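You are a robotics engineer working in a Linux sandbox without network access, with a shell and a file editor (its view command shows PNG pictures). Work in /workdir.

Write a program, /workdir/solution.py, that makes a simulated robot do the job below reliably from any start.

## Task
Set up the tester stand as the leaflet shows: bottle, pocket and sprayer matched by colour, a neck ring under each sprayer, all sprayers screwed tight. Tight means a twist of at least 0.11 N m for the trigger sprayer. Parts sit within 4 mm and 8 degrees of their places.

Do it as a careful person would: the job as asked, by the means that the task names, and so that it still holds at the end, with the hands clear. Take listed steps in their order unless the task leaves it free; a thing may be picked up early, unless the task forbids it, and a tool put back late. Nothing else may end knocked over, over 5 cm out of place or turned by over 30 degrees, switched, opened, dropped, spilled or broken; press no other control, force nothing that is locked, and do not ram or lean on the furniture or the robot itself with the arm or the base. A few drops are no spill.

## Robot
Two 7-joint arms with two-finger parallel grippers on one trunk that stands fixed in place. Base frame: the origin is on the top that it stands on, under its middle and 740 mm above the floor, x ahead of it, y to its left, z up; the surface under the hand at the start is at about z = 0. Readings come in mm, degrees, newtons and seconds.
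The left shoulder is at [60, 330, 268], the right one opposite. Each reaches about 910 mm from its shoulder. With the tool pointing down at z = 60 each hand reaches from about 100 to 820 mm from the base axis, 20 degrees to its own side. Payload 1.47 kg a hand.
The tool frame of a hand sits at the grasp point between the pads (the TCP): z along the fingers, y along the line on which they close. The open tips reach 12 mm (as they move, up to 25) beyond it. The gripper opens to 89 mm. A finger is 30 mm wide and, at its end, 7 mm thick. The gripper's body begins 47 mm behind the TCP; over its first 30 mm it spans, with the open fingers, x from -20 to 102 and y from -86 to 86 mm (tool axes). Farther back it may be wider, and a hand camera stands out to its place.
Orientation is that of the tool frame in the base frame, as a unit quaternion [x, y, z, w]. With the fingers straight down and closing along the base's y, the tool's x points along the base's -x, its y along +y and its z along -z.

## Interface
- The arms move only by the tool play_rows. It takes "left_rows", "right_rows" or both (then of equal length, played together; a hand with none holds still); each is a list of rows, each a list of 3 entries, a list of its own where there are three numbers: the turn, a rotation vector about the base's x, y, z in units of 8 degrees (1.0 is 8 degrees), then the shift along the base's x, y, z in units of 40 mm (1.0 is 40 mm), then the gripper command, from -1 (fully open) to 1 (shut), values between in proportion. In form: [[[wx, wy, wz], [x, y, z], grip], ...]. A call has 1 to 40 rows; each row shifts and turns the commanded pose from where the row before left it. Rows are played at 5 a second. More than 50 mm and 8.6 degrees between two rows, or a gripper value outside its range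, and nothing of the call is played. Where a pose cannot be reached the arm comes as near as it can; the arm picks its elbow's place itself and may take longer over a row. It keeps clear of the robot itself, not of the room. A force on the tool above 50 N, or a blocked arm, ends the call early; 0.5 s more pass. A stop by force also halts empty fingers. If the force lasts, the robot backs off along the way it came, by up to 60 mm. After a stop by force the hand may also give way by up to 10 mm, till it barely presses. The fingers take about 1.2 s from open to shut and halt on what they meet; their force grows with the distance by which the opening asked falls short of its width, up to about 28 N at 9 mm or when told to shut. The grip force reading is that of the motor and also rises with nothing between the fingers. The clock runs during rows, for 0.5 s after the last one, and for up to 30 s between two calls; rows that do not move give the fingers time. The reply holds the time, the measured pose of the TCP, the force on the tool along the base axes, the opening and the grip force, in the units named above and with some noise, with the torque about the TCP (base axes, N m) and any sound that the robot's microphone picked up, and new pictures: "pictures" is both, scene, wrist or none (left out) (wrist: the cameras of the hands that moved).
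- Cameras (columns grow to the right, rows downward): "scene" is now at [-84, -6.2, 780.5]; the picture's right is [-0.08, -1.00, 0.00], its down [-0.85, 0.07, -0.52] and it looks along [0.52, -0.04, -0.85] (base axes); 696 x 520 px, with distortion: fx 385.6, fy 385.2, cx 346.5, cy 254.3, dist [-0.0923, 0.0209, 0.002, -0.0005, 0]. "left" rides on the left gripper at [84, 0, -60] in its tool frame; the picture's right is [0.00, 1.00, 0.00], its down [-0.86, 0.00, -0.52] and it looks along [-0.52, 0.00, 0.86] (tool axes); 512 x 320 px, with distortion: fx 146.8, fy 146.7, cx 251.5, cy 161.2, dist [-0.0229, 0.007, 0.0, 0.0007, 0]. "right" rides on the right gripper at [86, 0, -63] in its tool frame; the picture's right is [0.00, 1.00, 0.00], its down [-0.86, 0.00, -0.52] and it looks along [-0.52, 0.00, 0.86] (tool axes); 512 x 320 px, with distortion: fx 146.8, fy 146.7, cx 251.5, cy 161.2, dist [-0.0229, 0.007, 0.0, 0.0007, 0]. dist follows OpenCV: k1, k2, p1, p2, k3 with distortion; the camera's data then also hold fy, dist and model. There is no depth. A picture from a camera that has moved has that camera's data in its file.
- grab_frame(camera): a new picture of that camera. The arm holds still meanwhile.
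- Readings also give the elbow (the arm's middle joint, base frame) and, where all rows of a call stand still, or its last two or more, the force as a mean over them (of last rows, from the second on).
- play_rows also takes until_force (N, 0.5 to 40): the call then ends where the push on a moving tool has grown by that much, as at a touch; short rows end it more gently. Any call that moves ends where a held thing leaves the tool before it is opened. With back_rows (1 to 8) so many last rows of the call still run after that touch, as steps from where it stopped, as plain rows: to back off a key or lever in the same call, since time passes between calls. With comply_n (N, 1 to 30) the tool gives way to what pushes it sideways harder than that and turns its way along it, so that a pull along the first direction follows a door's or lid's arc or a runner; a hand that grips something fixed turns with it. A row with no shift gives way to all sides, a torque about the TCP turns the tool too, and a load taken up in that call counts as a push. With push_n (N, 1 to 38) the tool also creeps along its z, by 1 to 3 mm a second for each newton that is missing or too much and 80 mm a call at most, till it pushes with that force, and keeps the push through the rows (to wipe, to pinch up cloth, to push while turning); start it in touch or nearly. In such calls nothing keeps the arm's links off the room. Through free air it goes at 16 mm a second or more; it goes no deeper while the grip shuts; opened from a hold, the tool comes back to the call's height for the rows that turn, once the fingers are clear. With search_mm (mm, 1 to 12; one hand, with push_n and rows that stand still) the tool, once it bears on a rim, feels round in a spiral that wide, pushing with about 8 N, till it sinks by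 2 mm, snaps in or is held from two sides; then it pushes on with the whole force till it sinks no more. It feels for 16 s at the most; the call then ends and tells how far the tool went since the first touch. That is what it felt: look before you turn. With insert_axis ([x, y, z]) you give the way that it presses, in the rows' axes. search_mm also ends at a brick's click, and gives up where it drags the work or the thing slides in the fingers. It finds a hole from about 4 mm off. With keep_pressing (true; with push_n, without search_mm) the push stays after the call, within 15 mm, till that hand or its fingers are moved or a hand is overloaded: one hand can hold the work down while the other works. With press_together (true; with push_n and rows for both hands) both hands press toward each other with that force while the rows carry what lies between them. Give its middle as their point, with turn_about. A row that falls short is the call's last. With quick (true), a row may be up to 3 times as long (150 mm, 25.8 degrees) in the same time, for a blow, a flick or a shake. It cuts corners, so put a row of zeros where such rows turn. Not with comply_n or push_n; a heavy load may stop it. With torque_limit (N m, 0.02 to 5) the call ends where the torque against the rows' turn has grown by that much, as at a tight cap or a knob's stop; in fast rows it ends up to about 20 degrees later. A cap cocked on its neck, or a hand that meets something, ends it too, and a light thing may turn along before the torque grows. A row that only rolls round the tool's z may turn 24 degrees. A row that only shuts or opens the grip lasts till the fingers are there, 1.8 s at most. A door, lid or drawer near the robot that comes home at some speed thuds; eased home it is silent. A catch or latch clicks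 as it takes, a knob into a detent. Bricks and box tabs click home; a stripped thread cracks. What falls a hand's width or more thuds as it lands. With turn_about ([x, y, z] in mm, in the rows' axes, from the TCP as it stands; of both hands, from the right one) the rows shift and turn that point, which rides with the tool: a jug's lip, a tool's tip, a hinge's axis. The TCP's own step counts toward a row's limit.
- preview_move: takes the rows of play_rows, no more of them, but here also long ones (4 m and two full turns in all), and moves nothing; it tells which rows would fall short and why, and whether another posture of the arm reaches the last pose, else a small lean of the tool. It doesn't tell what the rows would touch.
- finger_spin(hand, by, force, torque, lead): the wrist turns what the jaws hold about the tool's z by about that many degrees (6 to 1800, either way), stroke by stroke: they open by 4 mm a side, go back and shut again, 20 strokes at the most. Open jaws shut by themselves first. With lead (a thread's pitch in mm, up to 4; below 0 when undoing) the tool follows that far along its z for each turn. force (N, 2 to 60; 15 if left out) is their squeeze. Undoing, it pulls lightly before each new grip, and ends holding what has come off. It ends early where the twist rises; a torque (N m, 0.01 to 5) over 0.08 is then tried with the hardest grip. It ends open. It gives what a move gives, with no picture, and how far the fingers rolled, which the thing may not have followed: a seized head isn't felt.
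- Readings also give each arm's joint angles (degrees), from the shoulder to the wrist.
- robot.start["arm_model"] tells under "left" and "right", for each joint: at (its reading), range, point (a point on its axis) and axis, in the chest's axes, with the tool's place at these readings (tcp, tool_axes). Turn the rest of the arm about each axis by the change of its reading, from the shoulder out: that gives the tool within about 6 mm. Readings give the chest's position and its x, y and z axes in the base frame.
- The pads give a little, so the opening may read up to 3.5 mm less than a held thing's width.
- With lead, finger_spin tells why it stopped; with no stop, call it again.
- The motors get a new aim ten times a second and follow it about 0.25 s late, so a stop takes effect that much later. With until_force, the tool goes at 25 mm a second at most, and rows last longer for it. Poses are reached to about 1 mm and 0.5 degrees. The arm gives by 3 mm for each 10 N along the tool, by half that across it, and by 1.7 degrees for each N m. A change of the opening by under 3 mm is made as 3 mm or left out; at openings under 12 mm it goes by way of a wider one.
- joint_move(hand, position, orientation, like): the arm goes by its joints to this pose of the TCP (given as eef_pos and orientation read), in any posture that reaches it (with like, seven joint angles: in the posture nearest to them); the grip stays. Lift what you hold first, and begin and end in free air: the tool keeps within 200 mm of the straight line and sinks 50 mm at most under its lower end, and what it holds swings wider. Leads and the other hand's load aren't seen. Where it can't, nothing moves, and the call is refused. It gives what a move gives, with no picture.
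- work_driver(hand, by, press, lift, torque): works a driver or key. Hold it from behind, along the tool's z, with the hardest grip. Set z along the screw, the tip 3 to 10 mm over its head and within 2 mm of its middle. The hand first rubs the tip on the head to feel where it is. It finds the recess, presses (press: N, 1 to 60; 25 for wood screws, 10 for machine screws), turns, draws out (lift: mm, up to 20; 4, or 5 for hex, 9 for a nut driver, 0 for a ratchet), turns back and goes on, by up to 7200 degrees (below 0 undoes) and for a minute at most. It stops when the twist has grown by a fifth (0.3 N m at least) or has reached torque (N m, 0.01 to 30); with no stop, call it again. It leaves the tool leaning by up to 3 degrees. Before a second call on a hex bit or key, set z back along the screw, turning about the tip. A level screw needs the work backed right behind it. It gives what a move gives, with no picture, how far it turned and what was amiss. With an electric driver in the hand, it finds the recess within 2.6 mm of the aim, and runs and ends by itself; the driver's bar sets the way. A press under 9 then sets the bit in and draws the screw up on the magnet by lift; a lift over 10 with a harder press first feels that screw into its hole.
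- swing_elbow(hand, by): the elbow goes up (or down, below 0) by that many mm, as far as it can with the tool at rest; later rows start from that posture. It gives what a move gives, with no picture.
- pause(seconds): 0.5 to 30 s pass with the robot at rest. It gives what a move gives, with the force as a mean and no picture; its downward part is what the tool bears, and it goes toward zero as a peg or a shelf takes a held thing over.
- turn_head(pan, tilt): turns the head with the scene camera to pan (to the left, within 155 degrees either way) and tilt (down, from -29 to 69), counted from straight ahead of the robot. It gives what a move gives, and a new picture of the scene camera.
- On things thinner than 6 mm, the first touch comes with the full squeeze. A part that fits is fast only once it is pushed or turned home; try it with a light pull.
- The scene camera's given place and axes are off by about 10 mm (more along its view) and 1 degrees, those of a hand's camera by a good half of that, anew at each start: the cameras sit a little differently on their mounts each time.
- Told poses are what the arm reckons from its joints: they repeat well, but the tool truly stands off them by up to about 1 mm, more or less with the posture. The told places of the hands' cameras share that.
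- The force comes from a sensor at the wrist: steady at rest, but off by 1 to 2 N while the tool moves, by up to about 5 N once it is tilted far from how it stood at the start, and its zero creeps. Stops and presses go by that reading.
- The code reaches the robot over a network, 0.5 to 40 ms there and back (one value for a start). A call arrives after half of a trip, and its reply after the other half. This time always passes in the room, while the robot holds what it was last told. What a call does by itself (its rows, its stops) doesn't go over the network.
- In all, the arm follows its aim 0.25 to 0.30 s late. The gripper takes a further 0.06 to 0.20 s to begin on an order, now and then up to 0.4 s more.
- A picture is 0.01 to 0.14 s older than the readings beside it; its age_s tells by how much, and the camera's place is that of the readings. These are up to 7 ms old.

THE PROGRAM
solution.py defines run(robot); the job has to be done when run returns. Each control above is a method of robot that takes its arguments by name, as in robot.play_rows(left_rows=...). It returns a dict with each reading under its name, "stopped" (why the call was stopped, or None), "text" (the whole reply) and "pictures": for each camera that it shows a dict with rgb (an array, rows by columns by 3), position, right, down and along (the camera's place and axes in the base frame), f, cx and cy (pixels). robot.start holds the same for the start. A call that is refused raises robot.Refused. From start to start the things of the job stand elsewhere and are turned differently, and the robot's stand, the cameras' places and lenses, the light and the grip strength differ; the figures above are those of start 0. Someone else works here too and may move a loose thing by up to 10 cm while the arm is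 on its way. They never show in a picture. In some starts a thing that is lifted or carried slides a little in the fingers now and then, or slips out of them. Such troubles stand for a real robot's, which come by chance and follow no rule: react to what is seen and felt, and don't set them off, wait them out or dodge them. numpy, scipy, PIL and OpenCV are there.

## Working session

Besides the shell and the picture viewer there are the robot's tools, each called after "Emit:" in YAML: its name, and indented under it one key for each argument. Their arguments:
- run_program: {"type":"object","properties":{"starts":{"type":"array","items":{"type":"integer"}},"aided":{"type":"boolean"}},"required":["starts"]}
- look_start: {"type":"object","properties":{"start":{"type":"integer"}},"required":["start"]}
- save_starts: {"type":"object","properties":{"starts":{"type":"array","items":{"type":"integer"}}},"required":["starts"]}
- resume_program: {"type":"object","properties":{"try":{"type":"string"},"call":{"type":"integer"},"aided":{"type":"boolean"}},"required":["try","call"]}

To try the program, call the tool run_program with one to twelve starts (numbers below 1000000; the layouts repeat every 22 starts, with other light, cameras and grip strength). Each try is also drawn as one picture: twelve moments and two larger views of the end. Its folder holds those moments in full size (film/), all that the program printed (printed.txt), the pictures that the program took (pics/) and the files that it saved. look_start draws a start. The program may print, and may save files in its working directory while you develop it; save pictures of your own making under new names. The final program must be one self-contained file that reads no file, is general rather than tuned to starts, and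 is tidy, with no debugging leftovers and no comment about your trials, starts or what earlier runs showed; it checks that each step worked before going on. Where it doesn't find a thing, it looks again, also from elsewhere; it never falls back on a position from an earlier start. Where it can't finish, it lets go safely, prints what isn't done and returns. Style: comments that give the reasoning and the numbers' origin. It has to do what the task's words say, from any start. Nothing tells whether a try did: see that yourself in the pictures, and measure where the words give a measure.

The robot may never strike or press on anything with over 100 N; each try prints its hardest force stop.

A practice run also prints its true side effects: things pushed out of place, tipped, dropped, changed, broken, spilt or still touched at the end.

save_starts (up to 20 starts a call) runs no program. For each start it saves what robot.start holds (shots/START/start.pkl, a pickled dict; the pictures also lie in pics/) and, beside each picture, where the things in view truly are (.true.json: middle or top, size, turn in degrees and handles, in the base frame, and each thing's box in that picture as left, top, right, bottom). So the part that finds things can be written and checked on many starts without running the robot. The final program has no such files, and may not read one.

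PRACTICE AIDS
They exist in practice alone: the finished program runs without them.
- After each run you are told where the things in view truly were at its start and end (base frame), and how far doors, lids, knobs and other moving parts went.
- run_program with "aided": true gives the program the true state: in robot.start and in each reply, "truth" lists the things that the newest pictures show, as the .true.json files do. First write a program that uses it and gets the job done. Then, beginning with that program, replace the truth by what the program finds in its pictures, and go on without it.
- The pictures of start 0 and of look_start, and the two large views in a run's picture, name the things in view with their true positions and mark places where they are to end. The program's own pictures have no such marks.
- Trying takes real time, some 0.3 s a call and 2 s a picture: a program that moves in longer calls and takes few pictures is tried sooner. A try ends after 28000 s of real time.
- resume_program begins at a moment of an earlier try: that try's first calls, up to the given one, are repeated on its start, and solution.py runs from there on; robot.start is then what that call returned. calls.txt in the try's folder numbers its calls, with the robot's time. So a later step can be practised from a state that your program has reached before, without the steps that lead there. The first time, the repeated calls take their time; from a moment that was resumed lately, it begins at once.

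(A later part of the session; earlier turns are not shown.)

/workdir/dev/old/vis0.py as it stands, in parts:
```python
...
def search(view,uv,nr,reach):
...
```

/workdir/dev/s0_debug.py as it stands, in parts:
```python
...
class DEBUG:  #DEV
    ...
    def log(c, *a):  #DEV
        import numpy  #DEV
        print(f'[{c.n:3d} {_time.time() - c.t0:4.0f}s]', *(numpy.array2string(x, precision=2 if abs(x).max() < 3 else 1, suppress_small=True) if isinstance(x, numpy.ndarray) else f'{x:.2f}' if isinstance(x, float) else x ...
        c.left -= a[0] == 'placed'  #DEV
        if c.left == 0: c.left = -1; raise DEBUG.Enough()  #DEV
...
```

Emit:
run_program:
  starts: [23,26,27,28,29,30,31,32,34,35,36,37]
  aided: true

```text
start 23: the program ran to its end; ended at 146 s after 67 calls; force stops 0; side effects: none; picture: runs/038_start23/film.png
truly, at the start (base frame, mm): spray bottle middle [309.0, 147.0, 80.0], turned 60.0 degrees; neck ring middle [338.0, -225.0, 9.0], turned -7.0 degrees; spray bottle middle [357.0, 445.0, 80.0], turned 164.0 degrees; neck ring middle [331.0, -306.0, 9.0], turned -151.0 degrees; spray bottle middle [420.0, 136.0, 80.0], turned -134.0 degrees; neck ring middle [269.0, -378.0, 9.0], turned 62.0 degrees; spray bottle middle [329.0, 294.0, 80.0], turned -141.0 degrees; neck ring middle [300.0, -489.0, 9.0], turned 43.0 degrees; square post middle [220.0, 15.0, 8.0], turned -86.0 degrees; tester sign middle [85.0, 181.0, 45.0], turned 49.0 degrees; trigger sprayer middle [354.0, -370.0, 18.0], turned -61.0 degrees; trigger sprayer middle [442.0, -209.0, 21.0], turned 148.0 degrees; trigger sprayer middle [410.0, -527.0, 18.0], turned 169.0 degrees; trigger sprayer middle [506.0, -314.0, 18.0], turned -58.0 degrees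; leaflet middle [677.0, 350.0, 133.0], turned -92.0 degrees
truly, at the end (base frame, mm): spray bottle middle [309.0, 147.0, 80.0], turned 60.0 degrees; neck ring middle [338.0, -225.0, 9.0], turned -7.0 degrees; spray bottle middle [357.0, 445.0, 80.0], turned 164.0 degrees; neck ring middle [331.0, -306.0, 9.0], turned -151.0 degrees; spray bottle middle [420.0, 136.0, 80.0], turned -134.0 degrees; neck ring middle [269.0, -378.0, 9.0], turned 62.0 degrees; spray bottle middle [329.0, 294.0, 80.0], turned -141.0 degrees; neck ring middle [300.0, -489.0, 9.0], turned 43.0 degrees; square post middle [220.0, 15.0, 8.0], turned -86.0 degrees; trigger sprayer middle [354.0, -370.0, 18.0], turned -61.0 degrees; trigger sprayer middle [442.0, -209.0, 21.0], turned 148.0 degrees; trigger sprayer middle [410.0, -527.0, 18.0], turned 169.0 degrees; trigger sprayer middle [506.0, -314.0, 18.0], turned -58.0 degrees

start 26: the program ran to its end; ended at 141 s after 62 calls; force stops 0; side effects: none; picture: runs/038_start26/film.png
truly, at the start (base frame, mm): spray bottle middle [312.0, 524.0, 80.0], turned -54.0 degrees; neck ring middle [181.0, 90.0, 9.0], turned 80.0 degrees; spray bottle middle [365.0, 616.0, 80.0], turned -142.0 degrees; neck ring middle [292.0, -30.0, 9.0], turned -48.0 degrees; spray bottle middle [402.0, 442.0, 80.0], turned -54.0 degrees; neck ring middle [133.0, -52.0, 9.0], turned 107.0 degrees; spray bottle middle [252.0, 656.0, 80.0], turned 143.0 degrees; neck ring middle [329.0, -309.0, 9.0], turned -174.0 degrees; square post middle [255.0, 269.0, 8.0], turned -115.0 degrees; trigger sprayer middle [422.0, -80.0, 96.0], turned -90.0 degrees; trigger sprayer middle [422.0, 40.0, 96.0], turned -90.0 degrees; trigger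 sprayer middle [443.0, -289.0, 18.0], turned 162.0 degrees; trigger sprayer middle [422.0, -20.0, 96.0], turned -90.0 degrees; leaflet middle [634.0, 677.0, 133.0], turned -98.0 degrees
truly, at the end (base frame, mm): spray bottle middle [312.0, 524.0, 80.0], turned -54.0 degrees; spray bottle middle [365.0, 616.0, 80.0], turned -142.0 degrees; neck ring middle [292.0, -30.0, 9.0], turned -48.0 degrees; spray bottle middle [402.0, 442.0, 80.0], turned -54.0 degrees; neck ring middle [133.0, -52.0, 9.0], turned 107.0 degrees; spray bottle middle [252.0, 656.0, 80.0], turned 143.0 degrees; neck ring middle [329.0, -309.0, 9.0], turned -174.0 degrees; square post middle [255.0, 269.0, 8.0], turned -115.0 degrees; tester sign middle [155.0, 552.0, 45.0], turned -115.0 degrees; trigger sprayer middle [443.0, -289.0, 18.0], turned 162.0 degrees; trigger sprayer middle [422.0, -20.0, 96.0], turned -90.0 degrees

start 27: the program ran to its end; ended at 150 s after 69 calls; force stops 0; side effects: none; picture: runs/038_start27/film.png
truly, at the start (base frame, mm): spray bottle middle [366.0, 196.0, 80.0], turned 152.0 degrees; neck ring middle [299.0, -146.0, 9.0], turned -78.0 degrees; spray bottle middle [461.0, 402.0, 80.0], turned -123.0 degrees; neck ring middle [130.0, -89.0, 9.0], turned -105.0 degrees; spray bottle middle [502.0, 245.0, 80.0], turned -62.0 degrees; neck ring middle [93.0, -234.0, 9.0], turned -24.0 degrees; spray bottle middle [255.0, 297.0, 80.0], turned -92.0 degrees; neck ring middle [259.0, -317.0, 9.0], turned 119.0 degrees; square post middle [230.0, 52.0, 8.0], turned -107.0 degrees; tester sign middle [233.0, 406.0, 45.0], turned -162.0 degrees; trigger sprayer middle [409.0, -307.0, 18.0], turned 127.0 degrees; trigger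 sprayer middle [422.0, -160.0, 96.0], turned -90.0 degrees; trigger sprayer middle [400.0, -443.0, 18.0], turned 166.0 degrees; trigger sprayer middle [422.0, -220.0, 96.0], turned -90.0 degrees; leaflet middle [670.0, 485.0, 133.0], turned -88.0 degrees
truly, at the end (base frame, mm): spray bottle middle [366.0, 196.0, 80.0], turned 152.0 degrees; neck ring middle [299.0, -146.0, 9.0], turned -78.0 degrees; spray bottle middle [461.0, 402.0, 80.0], turned -123.0 degrees; neck ring middle [130.0, -89.0, 9.0], turned -105.0 degrees; spray bottle middle [502.0, 245.0, 80.0], turned -62.0 degrees; spray bottle middle [255.0, 297.0, 80.0], turned -92.0 degrees; neck ring middle [259.0, -317.0, 9.0], turned 119.0 degrees; square post middle [230.0, 52.0, 8.0], turned -107.0 degrees; tester sign middle [233.0, 406.0, 45.0], turned -162.0 degrees; trigger sprayer middle [409.0, -307.0, 18.0], turned 127.0 degrees; trigger sprayer middle [422.0, -160.0, 96.0], turned -90.0 degrees; trigger sprayer middle [400.0, -443.0, 18.0], turned 166.0 degrees; trigger sprayer middle [422.0, -220.0, 96.0], turned -90.0 degrees

start 28: the program ran to its end; ended at 143 s after 65 calls; force stops 0; side effects: none; picture: runs/038_start28/film.png
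truly, at the start (base frame, mm): spray bottle middle [276.0, 282.0, 80.0], turned -28.0 degrees; neck ring middle [232.0, -106.0, 9.0], turned 157.0 degrees; spray bottle middle [265.0, 560.0, 80.0], turned -130.0 degrees; neck ring middle [269.0, -183.0, 9.0], turned 73.0 degrees; spray bottle middle [375.0, 336.0, 80.0], turned -65.0 degrees; neck ring middle [192.0, -252.0, 9.0], turned -70.0 degrees; spray bottle middle [369.0, 446.0, 80.0], turned -104.0 degrees; neck ring middle [178.0, -363.0, 9.0], turned -145.0 degrees; square post middle [167.0, 114.0, 8.0], turned -118.0 degrees; tester sign middle [183.0, 430.0, 45.0], turned 42.0 degrees; trigger sprayer middle [372.0, -230.0, 96.0], turned -90.0 degrees; trigger sprayer middle [372.0, -110.0, 96.0], turned -90.0 degrees; trigger sprayer middle [304.0, -357.0, 18.0], turned -42.0 degrees; trigger sprayer middle [372.0, -170.0, 96.0], turned -90.0 degrees; leaflet middle [537.0, 550.0, 133.0], turned -94.0 degrees
truly, at the end (base frame, mm): spray bottle middle [276.0, 282.0, 80.0], turned -28.0 degrees; neck ring middle [232.0, -106.0, 9.0], turned 157.0 degrees; spray bottle middle [265.0, 560.0, 80.0], turned -130.0 degrees; neck ring middle [269.0, -183.0, 9.0], turned 73.0 degrees; spray bottle middle [375.0, 336.0, 80.0], turned -65.0 degrees; neck ring middle [192.0, -252.0, 9.0], turned -70.0 degrees; spray bottle middle [369.0, 446.0, 80.0], turned -104.0 degrees; neck ring middle [178.0, -363.0, 9.0], turned -145.0 degrees; square post middle [167.0, 114.0, 8.0], turned -118.0 degrees; tester sign middle [183.0, 430.0, 45.0], turned 42.0 degrees; trigger sprayer middle [372.0, -230.0, 96.0], turned -90.0 degrees; trigger sprayer middle [372.0, -110.0, 96.0], turned -90.0 degrees; trigger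 sprayer middle [304.0, -357.0, 18.0], turned -42.0 degrees; trigger sprayer middle [372.0, -170.0, 96.0], turned -90.0 degrees

start 29: the program ran to its end; ended at 149 s after 68 calls; force stops 0; side effects: none; picture: runs/038_start29/film.png
truly, at the start (base frame, mm): spray bottle middle [273.0, 175.0, 80.0], turned 95.0 degrees; neck ring middle [347.0, -247.0, 9.0], turned -93.0 degrees; spray bottle middle [509.0, 337.0, 80.0], turned 62.0 degrees; neck ring middle [207.0, -244.0, 9.0], turned -62.0 degrees; spray bottle middle [519.0, 103.0, 80.0], turned 139.0 degrees; neck ring middle [335.0, -392.0, 9.0], turned 170.0 degrees; spray bottle middle [402.0, 183.0, 80.0], turned 41.0 degrees; neck ring middle [153.0, -459.0, 9.0], turned 49.0 degrees; square post middle [212.0, -72.0, 8.0], turned -82.0 degrees; tester sign middle [409.0, 396.0, 45.0], turned -122.0 degrees; trigger sprayer middle [422.0, -380.0, 96.0], turned -90.0 degrees; trigger sprayer middle [452.0, -179.0, 20.0], turned -90.0 degrees; trigger sprayer middle [422.0, -440.0, 96.0], turned -90.0 degrees; trigger sprayer middle [422.0, -320.0, 96.0], turned -90.0 degrees
truly, at the end (base frame, mm): spray bottle middle [273.0, 175.0, 80.0], turned 95.0 degrees; neck ring middle [347.0, -247.0, 9.0], turned -93.0 degrees; spray bottle middle [509.0, 337.0, 80.0], turned 62.0 degrees; neck ring middle [207.0, -244.0, 9.0], turned -62.0 degrees; spray bottle middle [519.0, 103.0, 80.0], turned 139.0 degrees; neck ring middle [335.0, -392.0, 9.0], turned 170.0 degrees; spray bottle middle [402.0, 183.0, 80.0], turned 41.0 degrees; neck ring middle [153.0, -459.0, 9.0], turned 49.0 degrees; square post middle [212.0, -72.0, 8.0], turned -82.0 degrees; tester sign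 middle [409.0, 396.0, 45.0], turned -122.0 degrees; trigger sprayer middle [422.0, -380.0, 96.0], turned -90.0 degrees; trigger sprayer middle [452.0, -179.0, 20.0], turned -90.0 degrees; trigger sprayer middle [422.0, -440.0, 96.0], turned -90.0 degrees; trigger sprayer middle [422.0, -320.0, 96.0], turned -90.0 degrees

start 30: the program ran to its end; ended at 145 s after 69 calls; force stops 0; side effects: none; picture: runs/038_start30/film.png
truly, at the start (base frame, mm): spray bottle middle [346.0, 128.0, 80.0], turned 9.0 degrees; neck ring middle [330.0, -236.0, 9.0], turned 9.0 degrees; spray bottle middle [399.0, 348.0, 80.0], turned -175.0 degrees; neck ring middle [248.0, -284.0, 9.0], turned 148.0 degrees; spray bottle middle [433.0, 155.0, 80.0], turned -124.0 degrees; neck ring middle [263.0, -399.0, 9.0], turned -71.0 degrees; spray bottle middle [326.0, 214.0, 80.0], turned -104.0 degrees; neck ring middle [327.0, -506.0, 9.0], turned -175.0 degrees; square post middle [236.0, -69.0, 8.0], turned -99.0 degrees; tester sign middle [231.0, 356.0, 45.0], turned -139.0 degrees; trigger sprayer middle [422.0, -380.0, 96.0], turned -90.0 degrees; trigger sprayer middle [423.0, -184.0, 18.0], turned -52.0 degrees; trigger sprayer middle [422.0, -440.0, 96.0], turned -90.0 degrees; trigger sprayer middle [422.0, -320.0, 96.0], turned -90.0 degrees; leaflet middle [643.0, 277.0, 133.0], turned -88.0 degrees
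truly, at the end (base frame, mm): spray bottle middle [346.0, 128.0, 80.0], turned 9.0 degrees; neck ring middle [330.0, -236.0, 9.0], turned 9.0 degrees; spray bottle middle [399.0, 348.0, 80.0], turned -175.0 degrees; neck ring middle [248.0, -284.0, 9.0], turned 148.0 degrees; spray bottle middle [433.0, 155.0, 80.0], turned -124.0 degrees; neck ring middle [263.0, -399.0, 9.0], turned -71.0 degrees; spray bottle middle [326.0, 214.0, 80.0], turned -104.0 degrees; neck ring middle [327.0, -506.0, 9.0], turned -175.0 degrees; square post middle [236.0, -69.0, 8.0], turned -99.0 degrees; tester sign middle [231.0, 356.0, 45.0], turned -139.0 degrees; trigger sprayer middle [422.0, -380.0, 96.0], turned -90.0 degrees; trigger sprayer middle [423.0, -184.0, 18.0], turned -52.0 degrees; trigger sprayer middle [422.0, -440.0, 96.0], turned -90.0 degrees; trigger sprayer middle [422.0, -320.0, 96.0], turned -90.0 degrees

start 31: the program ran to its end; ended at 137 s after 62 calls; force stops 0; side effects: none; picture: runs/038_start31/film.png
truly, at the start (base frame, mm): spray bottle middle [182.0, 412.0, 80.0], turned 139.0 degrees; neck ring middle [340.0, 106.0, 9.0], turned 67.0 degrees; spray bottle middle [375.0, 664.0, 80.0], turned 123.0 degrees; neck ring middle [235.0, 68.0, 9.0], turned -79.0 degrees; spray bottle middle [371.0, 462.0, 80.0], turned 63.0 degrees; neck ring middle [267.0, -82.0, 9.0], turned 157.0 degrees; spray bottle middle [268.0, 472.0, 80.0], turned -97.0 degrees; neck ring middle [214.0, -163.0, 9.0], turned -52.0 degrees; square post middle [268.0, 269.0, 8.0], turned -93.0 degrees; trigger sprayer middle [507.0, -72.0, 18.0], turned -103.0 degrees; trigger sprayer middle [422.0, 40.0, 96.0], turned -90.0 degrees;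 trigger sprayer middle [388.0, -209.0, 18.0], turned -15.0 degrees; trigger sprayer middle [422.0, -20.0, 96.0], turned -90.0 degrees; leaflet middle [651.0, 572.0, 133.0], turned -99.0 degrees
truly, at the end (base frame, mm): spray bottle middle [182.0, 412.0, 80.0], turned 139.0 degrees; neck ring middle [340.0, 106.0, 9.0], turned 67.0 degrees; spray bottle middle [375.0, 664.0, 80.0], turned 123.0 degrees; neck ring middle [235.0, 68.0, 9.0], turned -79.0 degrees; spray bottle middle [371.0, 462.0, 80.0], turned 63.0 degrees; neck ring middle [267.0, -82.0, 9.0], turned 157.0 degrees; spray bottle middle [268.0, 472.0, 80.0], turned -97.0 degrees; neck ring middle [214.0, -163.0, 9.0], turned -52.0 degrees; square post middle [268.0, 269.0, 8.0], turned -93.0 degrees; trigger sprayer middle [507.0, -72.0, 18.0], turned -103.0 degrees; trigger sprayer middle [388.0, -209.0, 18.0], turned -15.0 degrees; trigger sprayer middle [422.0, -20.0, 96.0], turned -90.0 degrees

start 32: the program ran to its end; ended at 148 s after 68 calls; force stops 0; side effects: none; picture: runs/038_start32/film.png
truly, at the start (base frame, mm): spray bottle middle [316.0, 246.0, 80.0], turned -102.0 degrees; neck ring middle [148.0, -102.0, 9.0], turned 155.0 degrees; spray bottle middle [345.0, 468.0, 80.0], turned -145.0 degrees; neck ring middle [132.0, -172.0, 9.0], turned 86.0 degrees; spray bottle middle [419.0, 267.0, 80.0], turned 43.0 degrees; neck ring middle [289.0, -201.0, 9.0], turned -170.0 degrees; spray bottle middle [449.0, 360.0, 80.0], turned 178.0 degrees; neck ring middle [217.0, -312.0, 9.0], turned -66.0 degrees; square post middle [185.0, 93.0, 8.0], turned -96.0 degrees; tester sign middle [50.0, 187.0, 45.0], turned 28.0 degrees; trigger sprayer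 middle [372.0, -280.0, 96.0], turned -90.0 degrees; trigger sprayer middle [557.0, 84.0, 18.0], turned 86.0 degrees; trigger sprayer middle [372.0, -340.0, 96.0], turned -90.0 degrees; trigger sprayer middle [372.0, -220.0, 96.0], turned -90.0 degrees; leaflet middle [619.0, 450.0, 133.0], turned -90.0 degrees
truly, at the end (base frame, mm): spray bottle middle [316.0, 246.0, 80.0], turned -102.0 degrees; neck ring middle [148.0, -102.0, 9.0], turned 155.0 degrees; spray bottle middle [345.0, 468.0, 80.0], turned -145.0 degrees; neck ring middle [132.0, -172.0, 9.0], turned 86.0 degrees; spray bottle middle [419.0, 267.0, 80.0], turned 43.0 degrees; neck ring middle [289.0, -201.0, 9.0], turned -170.0 degrees; spray bottle middle [449.0, 360.0, 80.0], turned 178.0 degrees; neck ring middle [217.0, -312.0, 9.0], turned -66.0 degrees; square post middle [185.0, 93.0, 8.0], turned -96.0 degrees; trigger sprayer middle [372.0, -280.0, 96.0], turned -90.0 degrees; trigger sprayer middle [557.0, 84.0, 18.0], turned 86.0 degrees; trigger sprayer middle [372.0, -340.0, 96.0], turned -90.0 degrees; trigger sprayer middle [372.0, -220.0, 96.0], turned -90.0 degrees

start 34: the program ran to its end; ended at 137 s after 62 calls; force stops 0; side effects: none; picture: runs/038_start34/film.png
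truly, at the start (base frame, mm): spray bottle middle [192.0, 359.0, 80.0], turned -9.0 degrees; neck ring middle [316.0, 60.0, 9.0], turned 159.0 degrees; spray bottle middle [450.0, 720.0, 80.0], turned -26.0 degrees; neck ring middle [241.0, -54.0, 9.0], turned 146.0 degrees; spray bottle middle [480.0, 453.0, 80.0], turned -33.0 degrees; neck ring middle [323.0, -121.0, 9.0], turned -129.0 degrees; spray bottle middle [263.0, 477.0, 80.0], turned -172.0 degrees; neck ring middle [104.0, -164.0, 9.0], turned 72.0 degrees; square post middle [249.0, 170.0, 8.0], turned -99.0 degrees; tester sign middle [107.0, 651.0, 45.0], turned -1.0 degrees; trigger sprayer middle [422.0, -80.0, 96.0], turned -90.0 degrees; trigger sprayer middle [422.0, 40.0, 96.0], turned -90.0 degrees; trigger sprayer middle [426.0, -183.0, 18.0], turned -41.0 degrees; trigger sprayer middle [422.0, -20.0, 96.0], turned -90.0 degrees
truly, at the end (base frame, mm): spray bottle middle [192.0, 359.0, 80.0], turned -9.0 degrees; neck ring middle [316.0, 60.0, 9.0], turned 159.0 degrees; spray bottle middle [450.0, 720.0, 80.0], turned -26.0 degrees; neck ring middle [241.0, -54.0, 9.0], turned 146.0 degrees; spray bottle middle [480.0, 453.0, 80.0], turned -33.0 degrees; neck ring middle [323.0, -121.0, 9.0], turned -129.0 degrees; spray bottle middle [263.0, 477.0, 80.0], turned -172.0 degrees; neck ring middle [104.0, -164.0, 9.0], turned 72.0 degrees; square post middle [249.0, 170.0, 8.0], turned -99.0 degrees; trigger sprayer middle [422.0, -80.0, 96.0], turned -90.0 degrees; trigger sprayer middle [422.0, 40.0, 96.0], turned -90.0 degrees; trigger sprayer middle [426.0, -183.0, 18.0], turned -41.0 degrees; trigger sprayer middle [422.0, -20.0, 96.0], turned -90.0 degrees

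start 35: the program ran to its end; ended at 416 s after 151 calls; force stops 0; side effects: none; picture: runs/038_start35/film.png
truly, at the start (base frame, mm): spray bottle middle [386.0, 101.0, 80.0], turned -154.0 degrees; neck ring middle [179.0, -192.0, 9.0], turned 87.0 degrees; spray bottle middle [491.0, 324.0, 80.0], turned -44.0 degrees; neck ring middle [299.0, -310.0, 9.0], turned -142.0 degrees; spray bottle middle [492.0, 183.0, 80.0], turned -76.0 degrees; neck ring middle [264.0, -406.0, 9.0], turned 108.0 degrees; spray bottle middle [306.0, 243.0, 80.0], turned -140.0 degrees; neck ring middle [391.0, -607.0, 9.0], turned 93.0 degrees; square post middle [274.0, 36.0, 8.0], turned -100.0 degrees; tester sign middle [161.0, 12.0, 45.0], turned 107.0 degrees; trigger sprayer middle [422.0, -380.0, 96.0], turned -90.0 degrees; trigger sprayer middle [422.0, -260.0, 96.0], turned -90.0 degrees; trigger sprayer middle [422.0, -440.0, 96.0], turned -90.0 degrees; trigger sprayer middle [422.0, -320.0, 96.0], turned -90.0 degrees; leaflet middle [683.0, 375.0, 133.0], turned -89.0 degrees
truly, at the end (base frame, mm): spray bottle middle [386.0, 101.0, 80.0], turned -154.0 degrees; neck ring middle [179.0, -192.0, 9.0], turned 87.0 degrees; spray bottle middle [491.0, 324.0, 80.0], turned -44.0 degrees; neck ring middle [299.0, -310.0, 9.0], turned -142.0 degrees; spray bottle middle [492.0, 183.0, 80.0], turned -76.0 degrees; neck ring middle [264.0, -406.0, 9.0], turned 108.0 degrees; spray bottle middle [306.0, 243.0, 80.0], turned -140.0 degrees; neck ring middle [391.0, -607.0, 9.0], turned 93.0 degrees; square post middle [274.0, 36.0, 8.0], turned -100.0 degrees; tester sign middle [161.0, 12.0, 45.0], turned 107.0 degrees; trigger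 sprayer middle [422.0, -380.0, 96.0], turned -90.0 degrees; trigger sprayer middle [422.0, -440.0, 96.0], turned -90.0 degrees; trigger sprayer middle [422.0, -320.0, 96.0], turned -90.0 degrees

start 36: the program ran to its end; ended at 203 s after 96 calls; force stops 0; side effects: none; picture: runs/038_start36/film.png
truly, at the start (base frame, mm): spray bottle middle [341.0, 371.0, 80.0], turned -149.0 degrees; neck ring middle [195.0, -95.0, 9.0], turned 103.0 degrees; spray bottle middle [386.0, 590.0, 80.0], turned 163.0 degrees; neck ring middle [298.0, -141.0, 9.0], turned -168.0 degrees; spray bottle middle [515.0, 331.0, 80.0], turned 26.0 degrees; neck ring middle [105.0, -169.0, 9.0], turned -67.0 degrees; spray bottle middle [353.0, 491.0, 80.0], turned -93.0 degrees; neck ring middle [223.0, -256.0, 9.0], turned 98.0 degrees; square post middle [210.0, 183.0, 8.0], turned -56.0 degrees; tester sign middle [225.0, 447.0, 45.0], turned 124.0 degrees; trigger sprayer middle [422.0, -180.0, 96.0], turned -90.0 degrees; trigger sprayer middle [422.0, -60.0, 96.0], turned -90.0 degrees; trigger sprayer middle [267.0, -347.0, 18.0], turned 157.0 degrees; trigger sprayer middle [422.0, -120.0, 96.0], turned -90.0 degrees; leaflet middle [676.0, 530.0, 133.0], turned -93.0 degrees
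truly, at the end (base frame, mm): spray bottle middle [341.0, 371.0, 80.0], turned -149.0 degrees; neck ring middle [195.0, -95.0, 9.0], turned 103.0 degrees; spray bottle middle [386.0, 590.0, 80.0], turned 163.0 degrees; neck ring middle [298.0, -141.0, 9.0], turned -168.0 degrees; spray bottle middle [515.0, 331.0, 80.0], turned 26.0 degrees; neck ring middle [105.0, -169.0, 9.0], turned -67.0 degrees; spray bottle middle [353.0, 491.0, 80.0], turned -93.0 degrees; neck ring middle [223.0, -256.0, 9.0], turned 98.0 degrees; square post middle [210.0, 183.0, 8.0], turned -56.0 degrees; tester sign middle [225.0, 447.0, 45.0], turned 124.0 degrees; trigger sprayer middle [422.0, -180.0, 96.0], turned -90.0 degrees; trigger sprayer middle [267.0, -347.0, 18.0], turned 157.0 degrees

start 37: the program ran to its end; ended at 145 s after 66 calls; force stops 0; side effects: none; picture: runs/038_start37/film.png
truly, at the start (base frame, mm): spray bottle middle [331.0, 100.0, 80.0], turned 133.0 degrees; neck ring middle [315.0, -278.0, 9.0], turned 106.0 degrees; spray bottle middle [405.0, 333.0, 80.0], turned 173.0 degrees; neck ring middle [232.0, -355.0, 9.0], turned -32.0 degrees; spray bottle middle [475.0, 130.0, 80.0], turned 15.0 degrees; neck ring middle [302.0, -353.0, 9.0], turned -13.0 degrees; spray bottle middle [312.0, 261.0, 80.0], turned -159.0 degrees; neck ring middle [313.0, -526.0, 9.0], turned -136.0 degrees; square post middle [164.0, -103.0, 8.0], turned -119.0 degrees; tester sign middle [107.0, 124.0, 45.0], turned 45.0 degrees; trigger sprayer middle [372.0, -430.0, 96.0], turned -90.0 degrees; trigger sprayer middle [464.0, -202.0, 18.0], turned -118.0 degrees; trigger sprayer middle [404.0, -471.0, 18.0], turned -49.0 degrees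; trigger sprayer middle [454.0, -386.0, 18.0], turned 125.0 degrees; leaflet middle [630.0, 317.0, 133.0], turned -89.0 degrees
truly, at the end (base frame, mm): spray bottle middle [331.0, 100.0, 80.0], turned 133.0 degrees; neck ring middle [315.0, -278.0, 9.0], turned 106.0 degrees; spray bottle middle [405.0, 333.0, 80.0], turned 173.0 degrees; neck ring middle [232.0, -355.0, 9.0], turned -32.0 degrees; spray bottle middle [475.0, 130.0, 80.0], turned 15.0 degrees; neck ring middle [302.0, -353.0, 9.0], turned -13.0 degrees; spray bottle middle [312.0, 261.0, 80.0], turned -159.0 degrees; neck ring middle [313.0, -526.0, 9.0], turned -136.0 degrees; square post middle [164.0, -103.0, 8.0], turned -119.0 degrees; trigger sprayer middle [372.0, -430.0, 96.0], turned -90.0 degrees; trigger sprayer middle [464.0, -202.0, 18.0], turned -118.0 degrees; trigger sprayer middle [404.0, -471.0, 18.0], turned -49.0 degrees; trigger sprayer middle [454.0, -386.0, 18.0], turned 125.0 degrees
```

```bash
cd /workdir/dev; cat > sv.py <<'E'
import sys,glob,re,numpy as np
for d in sorted(glob.glob(f'/workdir/runs/{sys.argv[1]}*')):
    L=open(d+'/log.txt').read().split('\n'); o=[]; worst=0
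    for l in L:
        m=re.search(r'result (.*?) (MISSING|\[.*?\] ?(off \[(.*)\])?)',l)
        if not m: continue
        if m.group(2)=='MISSING': o.append(m.group(1)+' MISSING')
        elif m.group(4) and m.group(1)!='leaflet':
            e=np.linalg.norm([float(x) for x in m.group(4).split()]); worst=max(worst,e)
            if e>3.5: o.append(f'{m.group(1)} {e:.1f}')
    q=[(max(float(x) for x in m.group(2).split()),m.group(1)) for l in L if (m:=re.search(r'find (.*?) \[.*?lean \d+ \[(.*?)\]',l))]
    print(d.split('/')[-1],'worst %.1f'%worst,o,'low:',[(n,a) for a,n in q if 0.35<a<0.52])
E
python sv.py 038; grep -E 'find' ../runs/038_start35/log.txt | sed -e 's/  */ /g' | cut -c1-170 | tail -22
```

```text
038_start23 worst 1.4 [] low: []
038_start26 worst 3.3 [] low: [('rack', 0.46)]
038_start27 worst 2.5 [] low: [('rack', 0.44)]
038_start28 worst 2.6 [] low: [('rack', 0.42)]
038_start29 worst 3.0 [] low: []
038_start30 worst 2.8 [] low: [('rack', 0.49)]
038_start31 worst 1.4 [] low: [('rack', 0.48)]
038_start32 worst 2.7 [] low: [('rack', 0.49)]
038_start34 worst 1.4 [] low: [('rack', 0.45)]
038_start35 worst 738.2 ['blue sprayer MISSING', 'green sprayer MISSING', 'red sprayer 738.2', 'white sprayer 3.5'] low: [('red sprayer', 0.38), ('white sprayer', 0.46), ('ring', 0.39), ('white sprayer', 0.4), ('white sprayer', 0.4), ('white sprayer', 0.39), ('white sprayer', 0.37), ('white sprayer', 0.38), ('white sprayer', 0.42), ('white sprayer', 0.4), ('white sprayer', 0.37), ('white sprayer', 0.47), ('white sprayer', 0.47), ('green sprayer', 0.39), ('red sprayer', 0.45)]
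038_start36 worst 2.4 [] low: [('rack', 0.43), ('green bottle', 0.41)]
038_start37 worst 3.3 [] low: []
[ 45 645s] find blue sprayer [ 537.3 -634.5 17.6] lean 93 [0.05 0.06 0.05 0.05 0.05 0.07 0.06 0.06 0.07 0.06] off [ 115.3 -194.5 -78.4]
[ 45 648s] find red sprayer [ 598.9 -382.5 17.4] lean 94 [0.15 0.15 0.15 0.1 0.09 0.09 0.13 0.17 0.11 0.16] off [176.9 -2.5 -78.6]
[ 45 650s] find white sprayer [ 436.3 -320.4 95.5] lean 0 [0.08 0.07 0.09 0.06 0.07 0.06 0.12 0.1 0.09 0.06 0.47] off [14.3 -0.4 -0.5]
[ 48 666s] find ring [237.6 654. 18.4] lean 99 [0.29 0.19 0.2 0.2 0.23 0.17 0.12 0.19 0.24 0.33 0. ] off [ 58.6 846. 9.4]
[ 48 666s] find blue sprayer [ 402.1 -381.1 95.5] lean 0 [0. 0. 0. 0. 0. 0. 0. 0.] off [-19.9 -1.1 -0.5]
[ 48 667s] find red sprayer [ 402.1 -381.1 95.5] lean 0 [0. 0. 0. 0. 0. 0. 0. 0.] off [-19.9 -1.1 -0.5]
[ 48 669s] find blue sprayer [-17.8 347.9 17.2] lean 93 [0. 0. 0. 0. 0. 0. 0. 0. 0. 0.] off [-439.8 607.9 -78.8]
[ 48 671s] find red sprayer [-17.9 347.1 17.3] lean 92 [0. 0. 0. 0. 0. 0. 0. 0. 0. 0.] off [-439.9 607.1 -78.7]
[ 51 684s] find ring [ 390.6 -607.6 9. ] lean 0 [0.73 0.45 0.51 0.46 0.5 0.42 0.5 0.42 0.73] off [-0.4 -0.6 0. ]
[ 51 685s] find blue sprayer [ 417.3 -380.6 95.5] lean 0 [0. 0. 0.02 0.03 0.1 0.06 0. 0. ] off [-4.7 -0.6 -0.5]
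[ 51 686s] find green sprayer [ 422.1 -255.1 95.5] lean 0 [0. 0.01 0. 0. 0. 0. 0. 0. ] off [ 0.1 4.9 -0.5]
[ 51 688s] find red sprayer [ 408.6 -438.2 95.5] lean 0 [0. 0. 0. 0. 0. 0. 0.09 0.08] off [-13.4 1.8 -0.5]
[ 51 689s] find white sprayer [ 422.1 -256.5 95.5] lean 0 [0.31 0.47 0.19 0.15 0.13 0.13 0.15 0.23] off [ 0.1 3.5 -0.5]
[ 51 691s] find blue sprayer [ 595.2 -386.3 17.2] lean 95 [0.09 0.09 0.1 0.06 0.09 0.07 0.08 0.08 0.07 0.11] off [173.2 -6.3 -78.8]
[ 51 693s] find green sprayer [ 6.8 -361.2 17.2] lean 92 [0. 0. 0. 0. 0. 0. 0. 0. 0. 0. 0.] off [-415.2 18.8 -78.8]
[ 51 695s] find red sprayer [ 624.2 -526.3 17.4] lean 93 [0.07 0.16 0.12 0.14 0.2 0.1 0.08 0.17 0.18 0.13] off [202.2 -86.3 -78.6]
[ 54 710s] find blue sprayer [ 434.9 -261.3 95.5] lean 0 [0. 0. 0. 0. 0. 0. 0. 0.] off [12.9 -1.3 -0.5]
[ 54 710s] find green sprayer [ 434.9 -261.3 95.5] lean 0 [0. 0. 0. 0. 0. 0. 0. 0.] off [12.9 -1.3 -0.5]
[ 54 711s] find red sprayer [ 434.9 -261.3 95.5] lean 0 [0. 0. 0. 0. 0. 0. 0. 0.] off [12.9 -1.3 -0.5]
[ 54 712s] find blue sprayer [ 8. 339. 17.4] lean 92 [0. 0. 0. 0. 0.09 0. 0.08 0. 0. 0. ] off [-414. 599. -78.6]
[ 54 714s] find green sprayer [ 6.6 344.4 17.4] lean 92 [0.39 0. 0. 0. 0.04 0. 0.35 0. 0. 0. 0. ] off [-415.4 604.4 -78.6]
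[ 54 716s] find red sprayer [ 7.9 346. 17.4] lean 93 [0.45 0. 0. 0. 0. 0. 0. 0. 0. 0. ] off [-414.1 606. -78.6]
```

```bash
cd /workdir/dev; grep -E 'find|stand' ../runs/038_start35/log.txt | sed -e 's/  */ /g' | cut -c1-150 | head -36; grep -E 'find rack' ../runs/038_start35/log.txt | sed -e 's/  */ /g' | cut -c1-150; grep -h 'find rack' ../runs/038_start[23][2-46-9]/log.txt | sed -e 's/  */ /g' | cut -c1-150;  python - <<'E'
import cv2,glob,numpy as np
f=sorted(glob.glob('/workdir/runs/038_start35/pics/*.png'))[3:14]
im=[cv2.resize(cv2.imread(x),(512,320)) for x in f]; im=im[:1]+im[3:]
cv2.imwrite('/workdir/v/a.png',np.vstack([np.hstack(im[i:i+3]) for i in (0,3,6)]))
E
```

```text
[ 11 146s] find leaflet [665.1 374.1 133.2] lean 0 [0.32 0.44 0.32 0.3 0.84 0.28 0.74 0.84 0.81 0.26 0.28 0.33 0.83 0.27
[ 11 163s] find rack [ 413.3 -349.4 61.3] lean 0 [0.22 0.22 0.24 0.26 0.3 ] 
[ 11 186s] find blue bottle [386.6 100.2 79.8] lean 0 [0.68 0.7 0.7 0.33 0.51] off [ 0.6 -0.8 -0.2]
[ 11 208s] find green bottle [491.4 324.3 79.8] lean 0 [0.63 0.61 0.33 0.62 0.51] off [ 0.4 0.3 -0.2]
[ 11 233s] find red bottle [492.2 183. 79.8] lean 0 [0.71 0.71 0.54 0.53 0.35] off [ 0.2 -0. -0.2]
[ 11 252s] find white bottle [306.6 242.6 79.8] lean 0 [0.72 0.72 0.7 0.33 0.33] off [ 0.6 -0.4 -0.2]
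[ 11 256s] find ring [ 178.7 -192.5 9. ] lean 0 [0.74] off [-0.3 -0.5 0. ]
[ 11 259s] find ring [ 298.7 -311.2 9. ] lean 0 [0.71] off [-0.3 -1.2 -0. ]
[ 11 264s] find ring [ 263.8 -407. 9. ] lean 0 [0.69] off [-0.2 -1. -0. ]
[ 11 268s] find ring [ 390.5 -607.5 9. ] lean 0 [0.63] off [ 126.5 -201.5 -0. ]
[ 11 286s] find post [274.6 35.2 8. ] lean 90 [0.76 0.76 0.57 0.1 0.74 0.77 0.76 0.3 0.38] off [ 0.6 -0.8 -0. ]
[ 11 296s] find blue sprayer [ 419. -380.2 95.5] lean 0 [0. 0. 0. 0. 0.34 0.31 0. 0. ] off [-3. -0.2 -0.5]
[ 11 306s] find green sprayer [ 420.6 -260.7 95.5] lean 0 [0.45 0.78 0. 0. 0. 0. 0. 0. ] off [-1.4 -0.7 -0.5]
[ 11 317s] find red sprayer [ 417.9 -440.1 95.5] lean 0 [0. 0. 0. 0. 0. 0. 0.38 0.14] off [-4.1 -0.1 -0.5]
[ 11 327s] find white sprayer [ 430.1 -320. 95.5] lean 0 [0. 0. 0.46 0.36 0.19 0.17 0.12 0.16] off [ 8.1 -0. -0.5]
[ 11 354s] find blue sprayer [ 439. -400.4 16.9] lean 92 [0.06 0.06 0.06 0.06 0.07] off [ 17. -20.4 -79.1]
[ 11 372s] find red sprayer [ 431. -475.5 17.6] lean 90 [0.09 0.06 0.09 0.06 0. ] off [ 9. -35.5 -78.4]
[ 11 376s] find sign [160.8 11.7 44.5] lean 0 [0. 0. 0.89 0.05 0.08] off [-0.2 -0.3 -0.5]
[ 15 418s] stand [400.6 -50.4 -0. ] -0.12 [ 8.6 18.2 -13.5 11.4 2.4 -0.3] [ 4.2 -2.5 -7. 0.5 3. -4. ] [ 3.3 2.7 9.7 -4.1 6.9 4.9]
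[ 18 433s] find blue sprayer [ 414.4 -382.2 95.5] lean 0 [0. 0. 0. 0. 0.32 0.15 0. 0. ] off [-7.6 -2.2 -0.5]
[ 18 434s] find red sprayer [ 406.5 -439.3 95.5] lean 0 [0. 0. 0. 0. 0. 0. 0.1 0.05] off [-15.5 0.7 -0.5]
[ 18 436s] find blue sprayer [ 472.1 -331.6 17.7] lean 91 [0.03 0.04 0.04 0.02 0.03 0.01 0.05 0.01 0.04 0.01] off [ 50.1 -11.6 -78.3]
[ 18 438s] find red sprayer [ 466.5 -454.7 17.3] lean 93 [0.05 0.04 0.04 0.1 0.04 0.06 0.04 0.12 0.04 0.05] off [ 44.5 -14.7 -78.7]
[ 21 453s] find blue sprayer [ 437.7 -261.8 95.5] lean 0 [0. 0. 0. 0. 0. 0. 0. 0.] off [15.7 -1.8 -0.5]
[ 21 454s] find red sprayer [ 437.6 -262.3 95.5] lean 0 [0. 0. 0. 0. 0. 0. 0. 0.] off [15.6 -2.3 -0.5]
[ 21 455s] find blue sprayer [ -9.5 -292.9 17.3] lean 93 [0. 0. 0. 0. 0.19 0. 0. 0. 0.19 0. ] off [-431.5 27.1 -78.7]
[ 21 457s] find red sprayer [ -9.7 -291.8 17.3] lean 93 [0. 0. 0. 0. 0.08 0. 0.07 0. 0.19 0. ] off [-431.7 28.2 -78.7]
[ 24 470s] find ring [ 384.1 -591.8 18.4] lean 100 [0.07 0. 0.08 0.15 0.03 0. 0.11 0.11 0.07 0.09 0.12] off [-6.9 15.2 9.4]
[ 24 472s] find blue sprayer [ 418.2 -381. 95.5] lean 0 [0. 0. 0. 0. 0.18 0.1 0. 0. ] off [-3.8 -1. -0.5]
[ 24 473s] find red sprayer [ 407.6 -440.7 95.5] lean 0 [0. 0. 0. 0. 0. 0. 0.11 0.04] off [-14.4 -0.7 -0.5]
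[ 24 476s] find blue sprayer [ 559.5 -628.4 17.3] lean 92 [0.05 0.05 0.06 0.06 0.06 0.05 0.06 0.05 0.06 0.07] off [ 137.5 -188.4 -78.7]
[ 24 478s] find red sprayer [ 597.5 -381.5 17.4] lean 92 [0.1 0.12 0.11 0.09 0.1 0.16 0.16 0.13 0.12 0.13] off [175.5 -1.5 -78.6]
[ 27 496s] find ring [283.4 651.3 18.4] lean 100 [0.21 0.27 0.18 0.18 0.18 0.39 0.2 0.34 0.21 0.2 0. ] off [104.4 843.3 9.4]
[ 27 497s] find blue sprayer [ 406.2 -439. 95.5] lean 0 [0. 0. 0. 0. 0.04 0.03 0.09 0.05] off [-15.8 1. -0.5]
[ 27 497s] find red sprayer [ 406.2 -439. 95.5] lean 0 [0. 0. 0. 0. 0.04 0.03 0.09 0.05] off [-15.8 1. -0.5]
[ 27 499s] find blue sprayer [ 3.3 343.8 17.4] lean 92 [0. 0. 0. 0. 0. 0. 0. 0. 0. 0.] off [-418.7 603.8 -78.6]
[ 11 163s] find rack [ 413.3 -349.4 61.3] lean 0 [0.22 0.22 0.24 0.26 0.3 ] 
[ 11 131s] find rack [ 429.7 -349.9 61.3] lean 0 [0.74 0.74 0.73 0.22 0.32] 
[ 11 131s] find rack [429.6 -51. 61.3] lean 0 [0.34 0.27 0.46 0.25 0.29] 
[ 11 158s] find rack [ 429.5 -249.7 61.3] lean 0 [0.42 0.44 0.3 0.21 0.16] 
[ 11 142s] find rack [ 378.3 -200.1 61.3] lean 0 [0.4 0.42 0.29 0.22 0.25] 
[ 11 163s] find rack [ 430.1 -348.4 61.3] lean 0 [0.55 0.47 0.41 0.27 0.23] 
[ 11 158s] find rack [ 380.7 -249.7 61.3] lean 0 [0.42 0.49 0.46 0.31 0.25] 
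[ 11 148s] find rack [429.5 -50.8 61.3] lean 0 [0.45 0.45 0.34 0.29 0.23] 
[ 11 138s] find rack [ 429.8 -149.6 61.3] lean 0 [0.43 0.43 0.24 0.23 0.21] 
[ 11 148s] find rack [ 380. -400. 61.3] lean 0 [0.62 0.63 0.63 0.3 0.29] 
```

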